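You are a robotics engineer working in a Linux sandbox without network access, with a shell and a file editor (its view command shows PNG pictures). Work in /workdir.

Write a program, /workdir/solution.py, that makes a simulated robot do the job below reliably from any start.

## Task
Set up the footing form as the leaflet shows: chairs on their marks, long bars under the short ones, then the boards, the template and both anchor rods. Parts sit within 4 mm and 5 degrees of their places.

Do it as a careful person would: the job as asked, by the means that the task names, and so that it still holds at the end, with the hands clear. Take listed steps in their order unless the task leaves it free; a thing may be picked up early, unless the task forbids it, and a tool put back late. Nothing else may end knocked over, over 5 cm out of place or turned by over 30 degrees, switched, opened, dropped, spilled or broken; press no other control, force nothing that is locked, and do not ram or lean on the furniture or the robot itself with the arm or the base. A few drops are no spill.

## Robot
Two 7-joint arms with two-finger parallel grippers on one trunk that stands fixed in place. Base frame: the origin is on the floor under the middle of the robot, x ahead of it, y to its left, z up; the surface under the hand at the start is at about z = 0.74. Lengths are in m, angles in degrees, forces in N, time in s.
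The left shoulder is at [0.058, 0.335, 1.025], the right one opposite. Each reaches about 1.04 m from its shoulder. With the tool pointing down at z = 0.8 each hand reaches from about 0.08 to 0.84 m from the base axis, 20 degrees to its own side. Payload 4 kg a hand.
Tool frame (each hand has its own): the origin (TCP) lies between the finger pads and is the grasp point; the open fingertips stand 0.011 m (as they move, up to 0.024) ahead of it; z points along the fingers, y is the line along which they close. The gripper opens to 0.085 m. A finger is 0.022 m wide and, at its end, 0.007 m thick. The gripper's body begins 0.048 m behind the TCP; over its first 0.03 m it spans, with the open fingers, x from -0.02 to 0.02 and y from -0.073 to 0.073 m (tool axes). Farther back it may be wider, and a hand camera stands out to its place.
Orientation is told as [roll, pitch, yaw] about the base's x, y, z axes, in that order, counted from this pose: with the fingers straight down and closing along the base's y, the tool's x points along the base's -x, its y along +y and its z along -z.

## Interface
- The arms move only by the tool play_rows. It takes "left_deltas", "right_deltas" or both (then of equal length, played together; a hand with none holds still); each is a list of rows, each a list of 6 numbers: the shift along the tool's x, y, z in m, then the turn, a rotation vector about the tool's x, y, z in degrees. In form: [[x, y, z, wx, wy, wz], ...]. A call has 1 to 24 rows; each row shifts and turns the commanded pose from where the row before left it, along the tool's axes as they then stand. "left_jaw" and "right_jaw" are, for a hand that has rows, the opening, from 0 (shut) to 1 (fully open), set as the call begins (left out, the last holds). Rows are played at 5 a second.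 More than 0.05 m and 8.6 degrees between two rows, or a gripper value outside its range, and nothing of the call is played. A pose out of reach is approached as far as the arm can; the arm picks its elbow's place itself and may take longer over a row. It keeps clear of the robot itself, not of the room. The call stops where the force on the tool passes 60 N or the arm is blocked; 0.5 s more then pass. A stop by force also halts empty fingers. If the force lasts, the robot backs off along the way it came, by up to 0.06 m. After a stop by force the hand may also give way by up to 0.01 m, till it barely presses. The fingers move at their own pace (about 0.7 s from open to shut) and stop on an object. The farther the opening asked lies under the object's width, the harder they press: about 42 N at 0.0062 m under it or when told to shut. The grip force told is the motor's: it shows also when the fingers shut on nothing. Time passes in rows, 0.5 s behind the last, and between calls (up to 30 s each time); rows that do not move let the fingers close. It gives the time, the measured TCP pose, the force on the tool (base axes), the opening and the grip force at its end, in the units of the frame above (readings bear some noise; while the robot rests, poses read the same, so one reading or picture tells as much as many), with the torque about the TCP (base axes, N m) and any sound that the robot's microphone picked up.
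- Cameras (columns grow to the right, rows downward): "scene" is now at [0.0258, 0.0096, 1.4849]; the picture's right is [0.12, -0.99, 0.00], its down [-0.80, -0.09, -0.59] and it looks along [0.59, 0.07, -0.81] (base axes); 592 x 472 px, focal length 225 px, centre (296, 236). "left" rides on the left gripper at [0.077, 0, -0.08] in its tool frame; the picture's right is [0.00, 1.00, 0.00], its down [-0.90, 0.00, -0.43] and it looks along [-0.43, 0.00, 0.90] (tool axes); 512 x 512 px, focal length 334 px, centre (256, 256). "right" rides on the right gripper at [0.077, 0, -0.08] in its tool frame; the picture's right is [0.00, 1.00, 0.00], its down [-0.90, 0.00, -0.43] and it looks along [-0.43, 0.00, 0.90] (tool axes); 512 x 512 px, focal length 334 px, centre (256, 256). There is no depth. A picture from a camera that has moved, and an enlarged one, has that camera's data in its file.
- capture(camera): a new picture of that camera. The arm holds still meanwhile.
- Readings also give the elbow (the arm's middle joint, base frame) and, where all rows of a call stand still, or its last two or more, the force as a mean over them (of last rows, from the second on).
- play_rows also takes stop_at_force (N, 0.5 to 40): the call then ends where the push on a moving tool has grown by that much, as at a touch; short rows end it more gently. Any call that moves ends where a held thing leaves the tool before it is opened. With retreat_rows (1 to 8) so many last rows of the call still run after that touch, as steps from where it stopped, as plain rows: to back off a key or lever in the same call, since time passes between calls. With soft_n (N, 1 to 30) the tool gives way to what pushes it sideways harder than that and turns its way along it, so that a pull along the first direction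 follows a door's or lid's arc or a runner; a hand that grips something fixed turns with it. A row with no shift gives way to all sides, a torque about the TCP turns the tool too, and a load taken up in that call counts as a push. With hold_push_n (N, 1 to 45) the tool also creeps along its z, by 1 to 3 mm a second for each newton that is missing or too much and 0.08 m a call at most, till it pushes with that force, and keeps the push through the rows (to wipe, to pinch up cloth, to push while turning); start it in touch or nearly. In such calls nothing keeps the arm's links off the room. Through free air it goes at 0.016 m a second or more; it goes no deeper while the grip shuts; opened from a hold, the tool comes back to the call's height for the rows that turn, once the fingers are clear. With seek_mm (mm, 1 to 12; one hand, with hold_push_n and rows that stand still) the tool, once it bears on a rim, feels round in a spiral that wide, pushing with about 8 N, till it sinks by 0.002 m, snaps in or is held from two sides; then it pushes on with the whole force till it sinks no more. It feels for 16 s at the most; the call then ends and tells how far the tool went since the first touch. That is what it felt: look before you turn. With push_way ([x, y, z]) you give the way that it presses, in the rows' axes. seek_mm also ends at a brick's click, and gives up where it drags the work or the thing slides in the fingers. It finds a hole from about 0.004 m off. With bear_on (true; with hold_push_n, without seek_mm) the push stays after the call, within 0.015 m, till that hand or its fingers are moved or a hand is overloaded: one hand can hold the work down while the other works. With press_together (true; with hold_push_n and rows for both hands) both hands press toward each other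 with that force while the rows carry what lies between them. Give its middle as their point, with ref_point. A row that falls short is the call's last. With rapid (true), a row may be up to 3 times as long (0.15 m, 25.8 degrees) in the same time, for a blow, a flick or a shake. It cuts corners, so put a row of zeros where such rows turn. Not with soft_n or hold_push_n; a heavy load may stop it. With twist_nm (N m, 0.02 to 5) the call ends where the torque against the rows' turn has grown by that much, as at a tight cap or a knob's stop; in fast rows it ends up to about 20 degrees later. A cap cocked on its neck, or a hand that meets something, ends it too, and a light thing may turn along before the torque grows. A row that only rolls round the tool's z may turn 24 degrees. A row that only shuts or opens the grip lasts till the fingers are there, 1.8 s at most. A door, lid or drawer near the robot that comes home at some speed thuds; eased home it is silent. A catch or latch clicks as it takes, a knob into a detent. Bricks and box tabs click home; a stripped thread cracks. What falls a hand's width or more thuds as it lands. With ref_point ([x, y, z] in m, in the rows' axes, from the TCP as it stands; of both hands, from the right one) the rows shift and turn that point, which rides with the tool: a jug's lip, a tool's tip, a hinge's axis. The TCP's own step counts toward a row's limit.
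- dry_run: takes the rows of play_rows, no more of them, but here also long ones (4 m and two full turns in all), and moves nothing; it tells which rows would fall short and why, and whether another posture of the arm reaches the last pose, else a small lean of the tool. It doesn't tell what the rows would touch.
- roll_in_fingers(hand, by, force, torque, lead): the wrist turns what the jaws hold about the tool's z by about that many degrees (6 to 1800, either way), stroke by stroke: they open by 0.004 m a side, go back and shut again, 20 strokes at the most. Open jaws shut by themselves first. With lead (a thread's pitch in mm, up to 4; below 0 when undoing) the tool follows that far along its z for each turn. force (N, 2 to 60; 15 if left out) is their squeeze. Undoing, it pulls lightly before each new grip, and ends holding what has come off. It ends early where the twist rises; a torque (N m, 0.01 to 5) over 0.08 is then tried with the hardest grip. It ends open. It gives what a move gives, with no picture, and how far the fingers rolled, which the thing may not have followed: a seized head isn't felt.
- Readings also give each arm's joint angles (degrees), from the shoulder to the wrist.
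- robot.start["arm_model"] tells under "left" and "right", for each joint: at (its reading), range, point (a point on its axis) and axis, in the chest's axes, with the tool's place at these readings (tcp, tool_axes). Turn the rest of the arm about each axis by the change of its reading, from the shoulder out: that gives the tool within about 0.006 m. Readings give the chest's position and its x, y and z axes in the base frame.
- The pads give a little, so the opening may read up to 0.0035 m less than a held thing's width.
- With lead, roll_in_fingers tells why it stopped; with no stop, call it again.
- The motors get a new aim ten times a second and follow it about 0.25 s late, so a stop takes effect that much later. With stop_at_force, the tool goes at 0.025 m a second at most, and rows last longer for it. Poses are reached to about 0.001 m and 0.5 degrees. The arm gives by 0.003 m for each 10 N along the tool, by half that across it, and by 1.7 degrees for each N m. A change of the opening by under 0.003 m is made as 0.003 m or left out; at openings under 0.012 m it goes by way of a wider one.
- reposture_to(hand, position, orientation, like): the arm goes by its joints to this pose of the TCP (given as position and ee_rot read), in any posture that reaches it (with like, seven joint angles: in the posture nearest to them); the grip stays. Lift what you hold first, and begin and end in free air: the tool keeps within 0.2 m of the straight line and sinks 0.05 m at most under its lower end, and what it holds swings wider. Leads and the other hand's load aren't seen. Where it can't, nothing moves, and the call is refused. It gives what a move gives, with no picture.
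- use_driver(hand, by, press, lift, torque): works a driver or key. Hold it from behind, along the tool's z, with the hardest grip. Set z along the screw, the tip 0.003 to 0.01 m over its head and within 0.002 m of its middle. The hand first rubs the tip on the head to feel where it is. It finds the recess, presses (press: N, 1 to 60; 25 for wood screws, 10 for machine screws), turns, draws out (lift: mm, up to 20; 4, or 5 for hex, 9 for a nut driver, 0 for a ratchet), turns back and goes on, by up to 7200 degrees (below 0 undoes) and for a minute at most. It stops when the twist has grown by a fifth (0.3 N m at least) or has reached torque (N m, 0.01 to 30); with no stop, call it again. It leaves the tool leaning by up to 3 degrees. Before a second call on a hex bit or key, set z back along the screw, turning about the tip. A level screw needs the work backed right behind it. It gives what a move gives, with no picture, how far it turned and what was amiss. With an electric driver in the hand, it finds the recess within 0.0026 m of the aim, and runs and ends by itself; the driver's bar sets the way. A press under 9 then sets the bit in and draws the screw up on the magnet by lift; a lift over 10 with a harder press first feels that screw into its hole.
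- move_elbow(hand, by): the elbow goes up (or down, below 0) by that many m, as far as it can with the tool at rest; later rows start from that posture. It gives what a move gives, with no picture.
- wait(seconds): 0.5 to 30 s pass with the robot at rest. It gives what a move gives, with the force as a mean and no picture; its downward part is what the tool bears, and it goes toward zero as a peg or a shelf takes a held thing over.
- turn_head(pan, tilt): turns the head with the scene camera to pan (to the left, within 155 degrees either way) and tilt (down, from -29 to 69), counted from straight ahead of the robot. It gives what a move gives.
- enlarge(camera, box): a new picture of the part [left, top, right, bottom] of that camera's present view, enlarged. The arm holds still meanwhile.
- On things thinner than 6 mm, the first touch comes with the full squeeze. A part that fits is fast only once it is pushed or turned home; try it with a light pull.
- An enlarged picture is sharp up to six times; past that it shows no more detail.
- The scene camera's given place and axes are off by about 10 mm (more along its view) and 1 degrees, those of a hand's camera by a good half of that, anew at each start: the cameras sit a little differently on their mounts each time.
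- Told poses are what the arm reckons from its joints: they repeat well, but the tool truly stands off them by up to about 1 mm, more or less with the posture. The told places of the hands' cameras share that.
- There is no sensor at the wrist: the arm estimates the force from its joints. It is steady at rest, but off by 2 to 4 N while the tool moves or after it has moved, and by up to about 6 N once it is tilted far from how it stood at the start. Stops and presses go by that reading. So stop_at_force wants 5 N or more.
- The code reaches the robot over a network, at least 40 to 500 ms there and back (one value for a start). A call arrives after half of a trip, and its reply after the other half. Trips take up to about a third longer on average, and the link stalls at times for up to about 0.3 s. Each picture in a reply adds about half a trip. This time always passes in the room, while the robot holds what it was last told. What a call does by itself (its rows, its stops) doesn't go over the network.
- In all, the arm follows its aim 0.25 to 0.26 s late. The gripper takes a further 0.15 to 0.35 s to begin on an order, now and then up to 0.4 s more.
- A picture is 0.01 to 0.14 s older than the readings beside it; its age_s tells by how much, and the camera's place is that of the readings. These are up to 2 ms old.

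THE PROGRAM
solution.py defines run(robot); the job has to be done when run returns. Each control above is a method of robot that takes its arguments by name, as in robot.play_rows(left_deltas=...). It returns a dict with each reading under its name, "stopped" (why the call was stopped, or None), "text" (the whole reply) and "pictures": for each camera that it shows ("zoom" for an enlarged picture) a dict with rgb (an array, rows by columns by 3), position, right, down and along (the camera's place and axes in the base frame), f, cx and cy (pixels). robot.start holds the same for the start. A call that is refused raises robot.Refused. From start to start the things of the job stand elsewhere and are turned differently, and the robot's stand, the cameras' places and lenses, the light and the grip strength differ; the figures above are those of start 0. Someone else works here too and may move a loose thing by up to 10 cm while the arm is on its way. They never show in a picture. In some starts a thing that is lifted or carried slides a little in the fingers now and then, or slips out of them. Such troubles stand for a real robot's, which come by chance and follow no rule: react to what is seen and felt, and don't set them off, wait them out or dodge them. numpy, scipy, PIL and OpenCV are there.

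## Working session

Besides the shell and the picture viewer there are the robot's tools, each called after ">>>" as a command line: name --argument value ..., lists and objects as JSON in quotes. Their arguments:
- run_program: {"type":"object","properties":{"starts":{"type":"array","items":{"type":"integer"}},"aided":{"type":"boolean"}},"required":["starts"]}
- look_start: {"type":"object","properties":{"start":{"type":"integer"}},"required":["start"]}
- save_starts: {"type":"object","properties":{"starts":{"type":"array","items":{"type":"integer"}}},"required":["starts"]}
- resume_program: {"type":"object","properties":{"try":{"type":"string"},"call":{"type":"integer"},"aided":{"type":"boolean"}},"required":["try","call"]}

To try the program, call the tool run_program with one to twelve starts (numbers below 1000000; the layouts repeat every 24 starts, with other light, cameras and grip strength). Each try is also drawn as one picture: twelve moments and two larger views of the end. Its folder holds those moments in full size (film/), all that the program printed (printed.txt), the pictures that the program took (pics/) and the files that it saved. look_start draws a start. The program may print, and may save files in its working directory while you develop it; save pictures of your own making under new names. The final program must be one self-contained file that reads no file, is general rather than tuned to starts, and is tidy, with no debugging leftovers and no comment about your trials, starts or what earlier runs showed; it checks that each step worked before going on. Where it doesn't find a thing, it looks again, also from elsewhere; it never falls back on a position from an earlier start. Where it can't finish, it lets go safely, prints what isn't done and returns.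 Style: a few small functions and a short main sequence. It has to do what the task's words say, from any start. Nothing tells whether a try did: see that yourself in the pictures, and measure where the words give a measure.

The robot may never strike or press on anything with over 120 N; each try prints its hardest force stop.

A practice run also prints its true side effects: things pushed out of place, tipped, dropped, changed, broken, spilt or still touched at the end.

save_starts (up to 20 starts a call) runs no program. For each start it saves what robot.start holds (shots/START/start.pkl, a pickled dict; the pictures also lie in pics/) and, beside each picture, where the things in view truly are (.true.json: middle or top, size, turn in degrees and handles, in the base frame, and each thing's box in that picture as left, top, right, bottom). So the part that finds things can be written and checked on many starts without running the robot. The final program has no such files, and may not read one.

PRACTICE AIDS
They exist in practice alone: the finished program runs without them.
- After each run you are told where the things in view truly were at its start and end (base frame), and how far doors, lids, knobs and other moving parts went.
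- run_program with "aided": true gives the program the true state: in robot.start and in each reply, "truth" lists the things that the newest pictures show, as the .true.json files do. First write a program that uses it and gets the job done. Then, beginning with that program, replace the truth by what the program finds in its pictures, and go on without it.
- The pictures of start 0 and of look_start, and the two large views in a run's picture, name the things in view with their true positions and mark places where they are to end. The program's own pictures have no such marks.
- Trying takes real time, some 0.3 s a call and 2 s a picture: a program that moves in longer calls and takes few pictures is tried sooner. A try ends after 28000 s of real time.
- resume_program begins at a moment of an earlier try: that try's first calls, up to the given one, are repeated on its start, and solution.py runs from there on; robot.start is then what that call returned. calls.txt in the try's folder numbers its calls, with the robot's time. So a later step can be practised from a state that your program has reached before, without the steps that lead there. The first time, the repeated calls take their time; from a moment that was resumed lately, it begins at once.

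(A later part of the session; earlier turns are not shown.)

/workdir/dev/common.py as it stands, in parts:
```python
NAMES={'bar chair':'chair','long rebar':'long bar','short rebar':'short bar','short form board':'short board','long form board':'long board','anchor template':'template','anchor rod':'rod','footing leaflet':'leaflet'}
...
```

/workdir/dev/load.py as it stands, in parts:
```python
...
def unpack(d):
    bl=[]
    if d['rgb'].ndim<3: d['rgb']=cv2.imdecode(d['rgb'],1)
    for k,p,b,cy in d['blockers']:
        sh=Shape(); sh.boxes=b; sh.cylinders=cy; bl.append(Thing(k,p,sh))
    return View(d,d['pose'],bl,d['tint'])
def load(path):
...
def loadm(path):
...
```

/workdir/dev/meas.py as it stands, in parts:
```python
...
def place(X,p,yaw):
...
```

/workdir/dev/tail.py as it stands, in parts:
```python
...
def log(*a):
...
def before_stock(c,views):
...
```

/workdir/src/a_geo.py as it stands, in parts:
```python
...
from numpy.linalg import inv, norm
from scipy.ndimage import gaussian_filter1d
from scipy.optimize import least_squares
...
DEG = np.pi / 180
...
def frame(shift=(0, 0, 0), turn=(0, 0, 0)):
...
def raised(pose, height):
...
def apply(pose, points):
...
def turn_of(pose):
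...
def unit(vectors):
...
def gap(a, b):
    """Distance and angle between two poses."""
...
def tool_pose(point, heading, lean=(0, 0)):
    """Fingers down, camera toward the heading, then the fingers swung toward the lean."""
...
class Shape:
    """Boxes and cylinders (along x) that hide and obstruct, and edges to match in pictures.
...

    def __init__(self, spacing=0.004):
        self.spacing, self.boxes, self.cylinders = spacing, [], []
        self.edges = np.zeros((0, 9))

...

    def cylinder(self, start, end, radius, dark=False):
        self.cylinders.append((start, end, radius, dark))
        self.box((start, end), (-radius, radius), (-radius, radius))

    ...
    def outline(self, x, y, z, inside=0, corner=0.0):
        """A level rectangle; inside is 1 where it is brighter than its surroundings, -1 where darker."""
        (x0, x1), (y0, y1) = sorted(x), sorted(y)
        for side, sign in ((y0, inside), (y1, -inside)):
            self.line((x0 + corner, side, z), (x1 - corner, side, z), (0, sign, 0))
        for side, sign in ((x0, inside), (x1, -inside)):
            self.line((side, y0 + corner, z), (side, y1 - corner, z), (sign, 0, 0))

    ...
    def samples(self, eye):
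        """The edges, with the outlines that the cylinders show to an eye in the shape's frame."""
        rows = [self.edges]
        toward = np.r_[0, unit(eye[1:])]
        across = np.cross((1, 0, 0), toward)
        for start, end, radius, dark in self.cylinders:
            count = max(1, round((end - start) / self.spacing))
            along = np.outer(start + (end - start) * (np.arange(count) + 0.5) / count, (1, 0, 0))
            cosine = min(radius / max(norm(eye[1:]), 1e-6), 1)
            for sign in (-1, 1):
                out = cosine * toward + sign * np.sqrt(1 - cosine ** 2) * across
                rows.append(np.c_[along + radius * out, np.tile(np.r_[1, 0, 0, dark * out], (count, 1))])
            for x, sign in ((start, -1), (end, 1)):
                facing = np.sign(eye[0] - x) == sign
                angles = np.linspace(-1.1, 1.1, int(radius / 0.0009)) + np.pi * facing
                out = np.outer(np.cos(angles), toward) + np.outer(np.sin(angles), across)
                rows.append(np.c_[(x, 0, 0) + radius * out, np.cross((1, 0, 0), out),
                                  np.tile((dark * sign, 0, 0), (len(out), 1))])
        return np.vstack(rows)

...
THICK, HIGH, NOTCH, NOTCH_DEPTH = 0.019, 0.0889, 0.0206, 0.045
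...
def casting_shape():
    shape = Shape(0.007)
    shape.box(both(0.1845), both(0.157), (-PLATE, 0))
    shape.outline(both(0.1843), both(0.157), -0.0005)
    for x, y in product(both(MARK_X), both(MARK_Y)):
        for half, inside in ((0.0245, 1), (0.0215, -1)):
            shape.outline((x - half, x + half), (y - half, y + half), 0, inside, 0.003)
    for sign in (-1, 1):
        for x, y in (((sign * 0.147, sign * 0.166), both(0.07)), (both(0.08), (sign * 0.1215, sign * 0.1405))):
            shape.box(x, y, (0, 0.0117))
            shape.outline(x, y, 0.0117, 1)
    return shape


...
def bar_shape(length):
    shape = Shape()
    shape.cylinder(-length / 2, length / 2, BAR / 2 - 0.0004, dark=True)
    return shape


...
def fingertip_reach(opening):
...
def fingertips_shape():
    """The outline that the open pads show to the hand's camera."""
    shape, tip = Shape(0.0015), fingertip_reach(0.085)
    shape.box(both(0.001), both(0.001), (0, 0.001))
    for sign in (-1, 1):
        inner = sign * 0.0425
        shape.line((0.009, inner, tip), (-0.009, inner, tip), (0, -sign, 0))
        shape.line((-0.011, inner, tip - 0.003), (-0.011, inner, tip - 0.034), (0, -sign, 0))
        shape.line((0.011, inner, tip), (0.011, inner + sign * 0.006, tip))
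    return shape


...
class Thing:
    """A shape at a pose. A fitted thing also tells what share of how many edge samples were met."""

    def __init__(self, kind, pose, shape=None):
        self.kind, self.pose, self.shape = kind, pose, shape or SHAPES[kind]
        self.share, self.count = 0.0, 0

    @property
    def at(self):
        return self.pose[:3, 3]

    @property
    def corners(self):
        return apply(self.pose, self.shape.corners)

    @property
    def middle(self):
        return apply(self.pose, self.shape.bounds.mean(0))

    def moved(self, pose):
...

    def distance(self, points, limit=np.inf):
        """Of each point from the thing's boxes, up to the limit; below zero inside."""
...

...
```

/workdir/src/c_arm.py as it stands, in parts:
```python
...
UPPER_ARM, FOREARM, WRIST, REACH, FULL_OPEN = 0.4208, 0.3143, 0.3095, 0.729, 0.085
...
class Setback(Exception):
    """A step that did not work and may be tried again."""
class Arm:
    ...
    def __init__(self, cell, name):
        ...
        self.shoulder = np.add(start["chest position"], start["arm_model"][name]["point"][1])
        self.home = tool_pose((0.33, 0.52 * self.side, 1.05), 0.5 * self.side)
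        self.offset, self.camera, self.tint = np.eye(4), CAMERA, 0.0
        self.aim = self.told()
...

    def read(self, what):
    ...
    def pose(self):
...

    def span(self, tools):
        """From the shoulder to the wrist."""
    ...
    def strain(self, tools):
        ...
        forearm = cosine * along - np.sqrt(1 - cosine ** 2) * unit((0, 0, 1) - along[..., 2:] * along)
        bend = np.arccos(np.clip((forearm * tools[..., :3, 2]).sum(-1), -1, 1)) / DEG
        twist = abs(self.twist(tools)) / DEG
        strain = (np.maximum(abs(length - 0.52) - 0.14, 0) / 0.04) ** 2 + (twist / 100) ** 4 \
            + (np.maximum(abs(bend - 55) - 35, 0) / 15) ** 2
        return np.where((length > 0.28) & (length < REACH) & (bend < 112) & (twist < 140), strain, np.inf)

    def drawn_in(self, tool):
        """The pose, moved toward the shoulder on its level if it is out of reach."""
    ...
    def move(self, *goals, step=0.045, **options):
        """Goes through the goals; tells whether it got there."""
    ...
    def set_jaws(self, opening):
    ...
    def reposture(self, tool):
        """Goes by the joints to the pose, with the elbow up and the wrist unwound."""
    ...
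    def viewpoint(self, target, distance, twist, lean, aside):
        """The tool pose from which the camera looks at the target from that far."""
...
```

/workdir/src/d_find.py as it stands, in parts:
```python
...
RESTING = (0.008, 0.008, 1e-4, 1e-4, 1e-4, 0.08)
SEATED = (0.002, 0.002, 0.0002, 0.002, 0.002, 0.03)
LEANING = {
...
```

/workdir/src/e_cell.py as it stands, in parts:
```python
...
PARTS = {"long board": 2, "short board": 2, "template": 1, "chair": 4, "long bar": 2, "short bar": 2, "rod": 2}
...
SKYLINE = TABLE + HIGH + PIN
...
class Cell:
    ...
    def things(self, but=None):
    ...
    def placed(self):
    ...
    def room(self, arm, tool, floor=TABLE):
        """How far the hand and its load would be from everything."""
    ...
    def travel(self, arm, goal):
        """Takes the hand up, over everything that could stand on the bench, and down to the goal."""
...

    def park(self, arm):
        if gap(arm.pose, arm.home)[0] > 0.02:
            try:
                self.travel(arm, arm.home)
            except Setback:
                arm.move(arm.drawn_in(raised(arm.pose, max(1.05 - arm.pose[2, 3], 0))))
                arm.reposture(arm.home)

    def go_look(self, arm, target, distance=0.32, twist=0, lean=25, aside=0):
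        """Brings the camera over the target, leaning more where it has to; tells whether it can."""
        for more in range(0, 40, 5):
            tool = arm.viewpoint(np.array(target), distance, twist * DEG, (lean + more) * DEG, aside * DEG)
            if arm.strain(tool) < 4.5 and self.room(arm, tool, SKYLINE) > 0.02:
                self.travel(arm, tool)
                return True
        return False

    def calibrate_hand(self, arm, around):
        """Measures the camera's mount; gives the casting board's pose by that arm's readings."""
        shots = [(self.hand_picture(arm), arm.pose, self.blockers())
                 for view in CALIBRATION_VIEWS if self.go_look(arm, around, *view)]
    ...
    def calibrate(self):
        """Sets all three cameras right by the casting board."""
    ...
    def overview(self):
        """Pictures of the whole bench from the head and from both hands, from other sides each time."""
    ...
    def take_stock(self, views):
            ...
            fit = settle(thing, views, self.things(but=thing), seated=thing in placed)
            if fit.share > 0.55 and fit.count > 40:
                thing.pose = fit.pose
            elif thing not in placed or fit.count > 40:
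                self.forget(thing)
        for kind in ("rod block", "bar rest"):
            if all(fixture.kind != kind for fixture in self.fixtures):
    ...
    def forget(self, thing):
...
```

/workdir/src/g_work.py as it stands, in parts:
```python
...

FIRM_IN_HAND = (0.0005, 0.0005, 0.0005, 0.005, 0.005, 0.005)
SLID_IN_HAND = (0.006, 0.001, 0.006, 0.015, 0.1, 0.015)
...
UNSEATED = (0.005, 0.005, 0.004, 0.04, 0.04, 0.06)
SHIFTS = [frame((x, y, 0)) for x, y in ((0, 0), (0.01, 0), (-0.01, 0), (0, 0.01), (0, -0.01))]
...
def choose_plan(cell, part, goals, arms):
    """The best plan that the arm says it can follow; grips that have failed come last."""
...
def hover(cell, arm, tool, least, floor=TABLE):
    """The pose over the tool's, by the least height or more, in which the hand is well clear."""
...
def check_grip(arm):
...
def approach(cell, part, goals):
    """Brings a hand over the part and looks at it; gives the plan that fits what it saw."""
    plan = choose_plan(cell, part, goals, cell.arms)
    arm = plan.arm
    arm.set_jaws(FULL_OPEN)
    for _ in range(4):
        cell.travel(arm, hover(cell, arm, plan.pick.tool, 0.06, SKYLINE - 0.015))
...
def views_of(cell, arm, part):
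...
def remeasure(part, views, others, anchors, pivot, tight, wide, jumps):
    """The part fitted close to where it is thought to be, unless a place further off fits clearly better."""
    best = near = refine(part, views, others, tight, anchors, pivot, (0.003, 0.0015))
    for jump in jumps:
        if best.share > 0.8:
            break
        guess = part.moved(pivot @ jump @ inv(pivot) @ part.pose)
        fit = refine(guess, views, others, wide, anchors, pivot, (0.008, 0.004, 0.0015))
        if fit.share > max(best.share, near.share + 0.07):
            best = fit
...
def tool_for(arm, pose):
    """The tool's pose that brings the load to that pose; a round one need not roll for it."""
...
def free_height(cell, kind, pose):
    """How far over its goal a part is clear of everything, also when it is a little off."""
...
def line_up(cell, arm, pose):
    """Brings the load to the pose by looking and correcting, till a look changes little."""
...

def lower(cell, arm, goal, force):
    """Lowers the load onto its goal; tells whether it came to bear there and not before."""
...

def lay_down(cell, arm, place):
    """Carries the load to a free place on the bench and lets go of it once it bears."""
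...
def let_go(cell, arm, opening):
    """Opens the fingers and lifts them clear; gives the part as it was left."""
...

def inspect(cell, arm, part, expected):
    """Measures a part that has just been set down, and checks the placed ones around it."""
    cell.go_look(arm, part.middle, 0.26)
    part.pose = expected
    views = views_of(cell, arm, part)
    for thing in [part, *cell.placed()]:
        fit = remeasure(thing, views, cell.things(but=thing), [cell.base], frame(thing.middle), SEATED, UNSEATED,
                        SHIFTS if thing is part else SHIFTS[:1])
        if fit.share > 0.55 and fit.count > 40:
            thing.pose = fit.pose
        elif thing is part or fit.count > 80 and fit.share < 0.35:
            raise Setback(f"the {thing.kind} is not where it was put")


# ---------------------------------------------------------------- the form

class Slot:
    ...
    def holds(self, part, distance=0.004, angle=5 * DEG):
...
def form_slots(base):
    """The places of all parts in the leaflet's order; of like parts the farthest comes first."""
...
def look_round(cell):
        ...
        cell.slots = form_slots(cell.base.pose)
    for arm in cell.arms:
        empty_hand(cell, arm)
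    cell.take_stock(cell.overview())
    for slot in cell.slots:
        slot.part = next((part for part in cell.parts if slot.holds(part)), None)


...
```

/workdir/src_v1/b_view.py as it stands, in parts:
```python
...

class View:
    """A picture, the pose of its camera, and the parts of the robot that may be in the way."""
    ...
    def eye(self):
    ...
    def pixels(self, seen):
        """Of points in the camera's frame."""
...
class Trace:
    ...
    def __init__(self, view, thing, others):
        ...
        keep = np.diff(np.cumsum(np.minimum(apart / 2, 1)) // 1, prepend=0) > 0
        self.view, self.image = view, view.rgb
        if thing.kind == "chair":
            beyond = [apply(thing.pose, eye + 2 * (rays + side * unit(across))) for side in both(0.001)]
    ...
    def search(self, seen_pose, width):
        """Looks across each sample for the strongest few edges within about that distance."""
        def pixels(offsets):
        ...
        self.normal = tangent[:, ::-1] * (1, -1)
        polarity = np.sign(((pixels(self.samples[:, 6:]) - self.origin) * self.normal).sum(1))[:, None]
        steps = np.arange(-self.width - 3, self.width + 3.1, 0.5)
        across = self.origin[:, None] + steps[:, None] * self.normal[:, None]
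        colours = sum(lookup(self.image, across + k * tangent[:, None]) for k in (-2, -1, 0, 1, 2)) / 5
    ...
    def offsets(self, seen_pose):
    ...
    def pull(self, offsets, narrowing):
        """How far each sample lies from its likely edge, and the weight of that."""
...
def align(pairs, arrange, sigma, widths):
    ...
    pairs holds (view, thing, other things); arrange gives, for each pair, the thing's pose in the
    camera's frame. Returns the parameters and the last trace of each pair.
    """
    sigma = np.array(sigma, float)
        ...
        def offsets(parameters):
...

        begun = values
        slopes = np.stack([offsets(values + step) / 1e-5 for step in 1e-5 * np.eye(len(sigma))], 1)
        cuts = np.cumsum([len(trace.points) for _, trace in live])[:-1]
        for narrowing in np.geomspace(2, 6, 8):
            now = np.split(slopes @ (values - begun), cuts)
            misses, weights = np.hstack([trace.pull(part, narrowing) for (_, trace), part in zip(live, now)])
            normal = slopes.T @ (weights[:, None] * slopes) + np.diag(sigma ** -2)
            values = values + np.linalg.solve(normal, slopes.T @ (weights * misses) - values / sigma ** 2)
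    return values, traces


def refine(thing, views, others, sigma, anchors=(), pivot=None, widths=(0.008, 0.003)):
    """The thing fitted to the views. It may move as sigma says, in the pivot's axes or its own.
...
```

```bash
cd /workdir && python3 - <<'EOF'
p='src/b_view.py'; s=open(p).read()
s=s.replace('''        polarity = np.sign(((pixels(self.samples[:, 6:]) - self.origin) * self.normal).sum(1))[:, None]
''','''        polarity = np.sign(((pixels(self.samples[:, 6:]) - self.origin) * self.normal).sum(1))[:, None]
        self.swell = polarity[:, 0] * np.hypot(SW0, SW1 * self.vagueness * scale)
''')
s=s.replace('''        self.view, self.image = view, view.rgb
''','''        self.view, self.image, self.vagueness = view, view.rgb, thing.shape.vagueness
''')
old=s[s.index("        begun = values\n"):s.index("    return values, traces")]
new='''        slopes = np.stack([offsets(values + step) / 1e-5 for step in 1e-5 * np.eye(len(sigma))], 1)
        slopes = np.hstack([slopes, block_diag(*[trace.swell[:, None] for _, trace in live])])
        begun, firmness = np.r_[values, np.zeros(len(live))], np.r_[sigma ** -2, np.ones(len(live))]
        cuts, change = np.cumsum([len(trace.points) for _, trace in live])[:-1], np.zeros(len(begun))
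        for narrowing in np.geomspace(2, 6, 8):
            now = np.split(slopes @ change, cuts)
            misses, weights = np.hstack([trace.pull(part, narrowing) for (_, trace), part in zip(live, now)])
            normal = slopes.T @ (weights[:, None] * slopes) + np.diag(firmness)
            change += np.linalg.solve(normal, slopes.T @ (weights * misses) - firmness * (begun + change))
        values = values + change[:len(sigma)]
'''
s=s.replace(old,new)
s=s.replace('''    camera's frame. Returns the parameters and the last trace of each pair.
''','''    camera's frame. The bright parts of each pair may also look a little swollen or shrunk.
    Returns the parameters and the last trace of each pair.
''')
s=s.replace("class View:","SW0, SW1 = 0.3, 1\n\n\nclass View:")
open(p,'w').write(s)
p='src/a_geo.py'; s=open(p).read()
s=s.replace("from scipy.ndimage","from scipy.linalg import block_diag\nfrom scipy.ndimage")
s=s.replace('''    def __init__(self, spacing=0.004):
        self.spacing, self.boxes, self.cylinders = spacing, [], []''','''    def __init__(self, spacing=0.004, vagueness=0.0003):
        self.spacing, self.vagueness, self.boxes, self.cylinders = spacing, vagueness, [], []''')
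s=s.replace("shape = Shape(0.007)","shape = Shape(0.007, 0.0001)").replace("shape = Shape(0.0015), fingertip","shape = Shape(0.0015), fingertip").replace("Shape(0.0015), fingertip_reach(0.085)","Shape(0.0015, 0), fingertip_reach(0.085)")
open(p,'w').write(s)
EOF
cat > dev/t11.py <<'EOF'
exec(open('dev/load.py').read())
import re
def cases(runs):
    for r in runs:
        for l in open(r+'/log.txt'):
            m=re.search(r'(track|inspect) .*#(\d+)',l)
            if m and 'SETBACK' not in l: yield r,m[1],int(m[2]),loadm(f'{r}/m{int(m[2]):03d}.pkl')
def truth_of(t,T):
    m=[x for x in T if NAMES.get(x['name'],x['name'])==t.kind]
    return min(m,key=lambda x:norm(t.middle-x['centre'])) if m else None
if __name__=='__main__':
  C=[c for c in cases(sys.argv[1:]) if c[1]=='track']
  res={}
  for SW0,SW1 in ((0,0),(0.3,1),(0.5,2)):
    for r,k,n,(vs,part,others,anchors,pivot,T) in C:
        x=truth_of(part,T)
        if x is None: continue
        start=part.moved(frame(x['centre']-part.middle)@part.pose)
        row=res.setdefault((r[-2:],n,part.kind),[])
        for V in (vs[:1],vs):
            f=refine(start,V,others,SLID_IN_HAND,anchors,pivot,(0.004,0.0015))
            e=apply(frame(turn=turn_of(inv(part.pose))),f.middle-x['centre'])*1000
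            row.append((*e,f.share))
  A=np.array(list(res.values()))
  for kind in PARTS:
    sel=[k[2]==kind for k in res]
    print(kind,sum(sel)); 
    for j in range(A.shape[1]): print('   ',('one','two')[j%2],np.round(np.sqrt((A[sel,j,:3]**2).mean(0)),1),np.round(A[sel,j].mean(0),2))
EOF
python3 dev/t11.py runs/012_start24 runs/012_start25
```

```text
long board 14
    one [3.1 0.6 4.2] [ 1.36  0.14 -2.4   0.82]
    two [1.2 0.4 1.4] [-0.07  0.27 -1.28  0.85]
    one [2.2 0.7 3.6] [ 0.89  0.28 -1.2   0.82]
    two [1.1 0.5 1.4] [-0.11  0.3  -1.22  0.85]
    one [1.9 0.7 3.1] [ 0.86  0.27 -0.55  0.82]
    two [1.1 0.6 1.7] [-0.12  0.4  -1.5   0.86]
short board 7
    one [1.3 0.5 3.4] [ 0.56  0.33 -2.21  0.86]
    two [2.2 0.4 3.5] [ 1.34  0.19 -2.32  0.84]
    one [1.3 0.6 3.2] [ 0.39  0.5  -1.66  0.86]
    two [2.  0.6 3.2] [ 1.06  0.42 -1.68  0.84]
    one [1.4 0.7 3.2] [ 0.32  0.48 -1.33  0.86]
    two [2.  0.7 3.2] [ 0.92  0.47 -1.53  0.85]
template 2
    one [0.8 0.4 1.1] [-0.83 -0.41 -1.07  0.99]
    two [0.6 0.2 0.8] [-0.57  0.02 -0.76  0.89]
    one [0.8 0.4 1.1] [-0.81 -0.36 -1.12  0.99]
    two [0.6 0.1 0.9] [-0.59  0.03 -0.8   0.89]
    one [0.9 0.4 1.1] [-0.83 -0.34 -1.1   0.99]
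    two [0.6 0.1 0.9] [-0.6   0.04 -0.81  0.89]
chair 10
    one [1.2 0.8 1.3] [0.8  0.44 0.98 0.9 ]
    two [0.9 0.7 0.9] [ 0.42  0.42 -0.33  0.88]
    one [1.4 0.8 1.4] [0.91 0.45 1.29 0.91]
    two [1.  0.7 0.8] [ 0.45  0.41 -0.16  0.89]
    one [1.4 0.7 1.5] [0.83 0.39 1.36 0.91]
    two [1.  0.6 0.8] [ 0.37  0.36 -0.07  0.89]
long bar 11
    one [1.2 0.7 2.5] [ 0.59  0.08 -0.34  0.85]
    two [0.6 0.6 1.1] [ 0.12  0.06 -0.12  0.86]
    one [1.1 0.4 1.2] [ 0.44  0.01 -0.36  0.85]
    two [0.6 0.4 0.9] [ 0.17  0.01 -0.14  0.88]
    one [1.4 0.7 1.4] [ 0.73 -0.27  0.31  0.85]
    two [0.6 0.3 0.8] [ 0.18 -0.03 -0.19  0.88]
short bar 8
    one [1.3 0.7 3. ] [ 0.55  0.14 -2.88  0.87]
    two [1.3 0.7 2.7] [ 0.49  0.21 -2.47  0.82]
    one [1.  0.7 1.8] [ 0.01  0.14 -1.61  0.87]
    two [1.  0.6 2.2] [-0.2   0.22 -0.88  0.82]
    one [1.  0.7 1.4] [-0.2   0.14 -1.05  0.87]
    two [1.  0.7 2.2] [-0.38  0.23 -0.46  0.82]
rod 4
    one [1.1 0.5 3.5] [-0.93  0.19 -3.38  0.98]
    two [1.  0.4 3.3] [-0.72  0.33 -2.92  0.97]
    one [1.1 0.5 3.4] [-0.9   0.18 -3.32  0.98]
    two [1.  0.4 3.2] [-0.69  0.34 -2.86  0.97]
    one [1.1 0.5 3.3] [-0.84  0.2  -3.25  0.98]
    two [1.  0.4 3.1] [-0.62  0.4  -2.78  0.97]
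```

```bash
cd /workdir && python3 - <<'EOF'
p='src/b_view.py'; s=open(p).read()
s=s.replace("SW0, SW1 = 0.3, 1\n\n\n","")
s=s.replace('''        polarity = np.sign(((pixels(self.samples[:, 6:]) - self.origin) * self.normal).sum(1))[:, None]
        self.swell = polarity[:, 0] * np.hypot(SW0, SW1 * self.vagueness * scale)
''','''        side = np.sign(((pixels(self.samples[:, 6:]) - self.origin) * self.normal).sum(1))
        self.swell, polarity = side * np.hypot(0.4, self.vagueness * scale), (side * self.sided)[:, None]
''')
s=s.replace('''self.view, self.image, self.vagueness = view, view.rgb, thing.shape.vagueness
''','''self.view, self.image, self.vagueness, self.sided = view, view.rgb, thing.shape.vagueness, thing.kind != "rod"
''')
open(p,'w').write(s)
p='src/a_geo.py'; s=open(p).read()
s=s.replace("vagueness=0.0003","vagueness=0.0004").replace("Shape(0.007, 0.0001)","Shape(0.007, 0.00015)")
s=s.replace('''    def cylinder(self, start, end, radius, dark=False):
        self.cylinders.append((start, end, radius, dark))''','''    def cylinder(self, start, end, radius):
        self.cylinders.append((start, end, radius))''')
s=s.replace("for start, end, radius, dark in self.cylinders:","for start, end, radius in self.cylinders:")
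s=s.replace("np.r_[1, 0, 0, dark * out]","np.r_[1, 0, 0, out]").replace("(dark * sign, 0, 0)","(sign, 0, 0)")
s=s.replace("BAR / 2 - 0.0004, dark=True)","BAR / 2 - 0.0004)")
open(p,'w').write(s)

p='src/c_arm.py'; s=open(p).read()
s=s.replace("self.home = tool_pose((0.33, 0.52 * self.side, 1.05), 0.5 * self.side)","self.home = tool_pose((0.45, 0.6 * self.side, 1.04), 0.5 * self.side)")
old=s[s.index("        bend = np.arccos("):s.index("        return np.where((length > 0.28)")]
new='''        bend = np.arccos(np.clip((forearm * tools[..., :3, 2]).sum(-1), -1, 1)) / DEG
        stoop = np.arccos(np.clip((self.span(tools) - FOREARM * forearm)[..., 2] / UPPER_ARM, -1, 1)) / DEG
        twist = abs(self.twist(tools)) / DEG
        strain = (np.maximum(abs(length - 0.52) - 0.14, 0) / 0.04) ** 2 + (twist / 100) ** 4 \\
            + (np.maximum(abs(bend - 55) - 35, 0) / 15) ** 2 + (np.maximum(22 - stoop, 0) / 10) ** 2
'''
s=s.replace(old,new)
s=s.replace('''    def span(self, tools):''','''    @property
    def wound(self):
        """Whether the joints have drifted far from the plain posture with the elbow up."""
        joints = self.read("joint angles")
        return min(joints[[1, 5]]) < 0 or abs(joints[[2, 4]]).max() > 75

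    def span(self, tools):''')
open(p,'w').write(s)

p='src/e_cell.py'; s=open(p).read()
old=s[s.index("    def park(self, arm):"):s.index("    def calibrate_hand(")]
new='''    def park(self, arm):
        try:
            if gap(arm.pose, arm.home)[0] > 0.02:
                self.travel(arm, arm.home)
        except Setback:
            arm.move(arm.drawn_in(raised(arm.pose, max(1.04 - arm.pose[2, 3], 0))))
        if arm.wound or gap(arm.pose, arm.home)[0] > 0.02:
            arm.reposture(arm.home)

    def go_look(self, arm, target, distance=0.32, twist=0, lean=25, aside=0):
        """Brings the camera over the target, leaning as suits the arm; tells whether it can."""
        views = [(arm.viewpoint(np.array(target), distance, twist * DEG, (lean + more) * DEG, aside * DEG), more)
                 for more in range(-15, 40, 5)]
        for tool, _ in sorted(views, key=lambda view: arm.strain(view[0]) + abs(view[1]) / 12):
            if arm.strain(tool) < 4.5 and self.room(arm, tool, SKYLINE) > 0.02:
                self.travel(arm, tool)
                return True
        return False

'''
s=s.replace(old,new)
s=s.replace('''            if fit.share > 0.55 and fit.count > 40:
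                thing.pose = fit.pose
            elif thing not in placed or fit.count > 40:
                self.forget(thing)
''','''            if fit.share > 0.55 and fit.count > 40:
                thing.adopt(fit)
            elif thing not in placed or fit.count > 80 and fit.share < 0.4:
                self.forget(thing)
''')
open(p,'w').write(s)
p='src/a_geo.py'; s=open(p).read()
s=s.replace('''    def distance(self, points, limit=np.inf):''','''    def adopt(self, fit):
        """Takes on a new measurement; one that differs by no more than its noise counts half."""
        step = inv(self.pose) @ fit.pose
        slight = norm(fit.corners - self.corners, axis=1).max() < 0.002
        self.pose = self.pose @ frame(step[:3, 3] / 2, turn_of(step) / 2) if slight else fit.pose

    def distance(self, points, limit=np.inf):''')
open(p,'w').write(s)

p='src/g_work.py'; s=open(p).read()
s=s.replace("FIRM_IN_HAND = (0.0005, 0.0005, 0.0005, 0.005, 0.005, 0.005)","FIRM_IN_HAND = (0.0007, 0.0005, 0.0007, 0.005, 0.005, 0.005)")
s=s.replace('''    for jump in jumps:
        if best.share > 0.8:
            break
''','''    for jump in jumps:
        if best.share > (0.8 if jump is jumps[0] else 0.7):
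            break
''')
s=s.replace("if fit.share > max(best.share, near.share + 0.07):","if fit.share > max(best.share, near.share + 0.1):")
old=s[s.index("def lower("):s.index("def lay_down(")]
new='''def sway_down(arm, tool, top, radius):
    """Lowers the hand a little from that height over the tool's pose, circling so that chamfers lead in."""
    sways = [(radius * min(3 * np.sin(np.pi * t), 1) * np.exp(6j * np.pi * t), t) for t in np.arange(1, 25) / 24]
    return arm.move(*[frame((sway.real, sway.imag, top - 0.007 * t)) @ tool for sway, t in sways], stop_at_force=25)


def lower(cell, arm, goal, radius):
    """Lowers the load to its goal; tells whether it came to bear there and not before."""
    tool, kind = tool_for(arm, goal), arm.load.kind

    def height():
        return arm.pose[2, 3] - tool[2, 3]

    if kind == "short board":
        inside = frame(0.002 * unit(np.r_[cell.base.at[:2] - goal[:2, 3], 0])) @ tool
        if arm.move(arm.drawn_in(raised(inside, height())), raised(inside, 0.005), step=0.004, stop_at_force=8):
            arm.move(raised(tool, 0.004))
    if kind == "long board" and arm.move(raised(tool, NOTCH_DEPTH + 0.002), step=0.005, stop_at_force=10):
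        sway_down(arm, tool, NOTCH_DEPTH + 0.001, radius)
    for force in (8, 15):
        arm.move(raised(tool, -0.0015), step=0.003, stop_at_force=force)
        check_grip(arm)
        if height() < 0.004:
            return True
        if force < 15:
            sway_down(arm, tool, height() + 0.0015, radius)
    return height() < 0.007


def insert(cell, plan):
    """Carries the load to its place in the form and lets go of it once it sits."""
    arm, goal, kind = plan.arm, plan.place.part, plan.arm.load.kind
    height = free_height(cell, kind, goal)
    cell.travel(arm, hover(cell, arm, goal @ inv(arm.load.pose), height + 0.01))
    for radius in (0.0015, 0.002, 0.0025):
        line_up(cell, arm, raised(goal, height))
        if lower(cell, arm, goal, radius):
            return let_go(cell, arm, plan.place.opening)
        arm.move(arm.drawn_in(raised(tool_for(arm, goal), height)), step=0.01)
    raise Setback(f"the {kind} does not go down")


'''
s=s.replace(old,new)
old=s[s.index("def inspect("):s.index("# ---------------------------------------------------------------- the form")]
new='''def inspect(cell, arm, part, expected):
    """Measures a part that has just been set down, and checks the placed ones around it."""
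    cell.go_look(arm, part.middle, 0.26)
    part.pose = expected
    views = views_of(cell, arm, part)
    for thing in [part, *cell.placed()]:
        fit = remeasure(thing, views, cell.things(but=thing), [cell.base], frame(thing.middle), SEATED, UNSEATED,
                        SHIFTS if thing is part else [])
        if fit.share > 0.55 and fit.count > 40:
            thing.adopt(fit)
        elif thing is part or fit.count > 80 and fit.share < 0.35:
            raise Setback(f"the {thing.kind} is not where it was put")


'''
s=s.replace(old,new)
s=s.replace('''    plan = choose_plan(cell, part, goals, cell.arms)
    arm = plan.arm
    arm.set_jaws(FULL_OPEN)
''','''    for arm in cell.arms:
        if arm.wound:
            cell.park(arm)
    plan = choose_plan(cell, part, goals, cell.arms)
    arm = plan.arm
''')
s=s.replace('''        slot.part = next((part for part in cell.parts if slot.holds(part)), None)
''','''        slot.part = next((part for part in cell.parts if slot.holds(part, 0.005, 6 * DEG)), None)
''')
open(p,'w').write(s)
p='src/d_find.py'; s=open(p).read()
s=s.replace("SEATED = (0.002, 0.002, 0.0002, 0.002, 0.002, 0.03)","SEATED = (0.0015, 0.0015, 1e-4, 1e-3, 1e-3, 0.02)")
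open(p,'w').write(s)
p='dev/load.py'; s=open(p).read()
s=s.replace("sh.cylinders=cy;","sh.cylinders=[x[:3] for x in cy];")
open(p,'w').write(s)
p='dev/t11.py'; s=open(p).read()
s=s.replace("for SW0,SW1 in ((0,0),(0.3,1),(0.5,2)):","for _ in [0]:")
open(p,'w').write(s)
EOF
python3 dev/t11.py runs/012_start24 runs/012_start25 | tail -6
cat > dev/collect2.py <<'EOF'

def build(cell):
    cell.calibrate()
    cell.slots=form_slots(cell.base.pose)
    before_stock(cell,cell.overview())
    print([np.round(a.read('joint angles')).astype(int).tolist() for a in cell.arms])
EOF
dev/build.sh dev/common.py dev/tail.py dev/collect2.py
```

```text
short bar 8
    one [0.9 0.7 1.5] [-0.1   0.12 -1.32  0.87]
    two [1.  0.6 2.2] [-0.3   0.23 -0.66  0.82]
rod 4
    one [1.5 0.4 5. ] [-1.29  0.08 -4.91  0.98]
    two [1.3 0.3 4.8] [-1.    0.25 -4.24  0.98]
```

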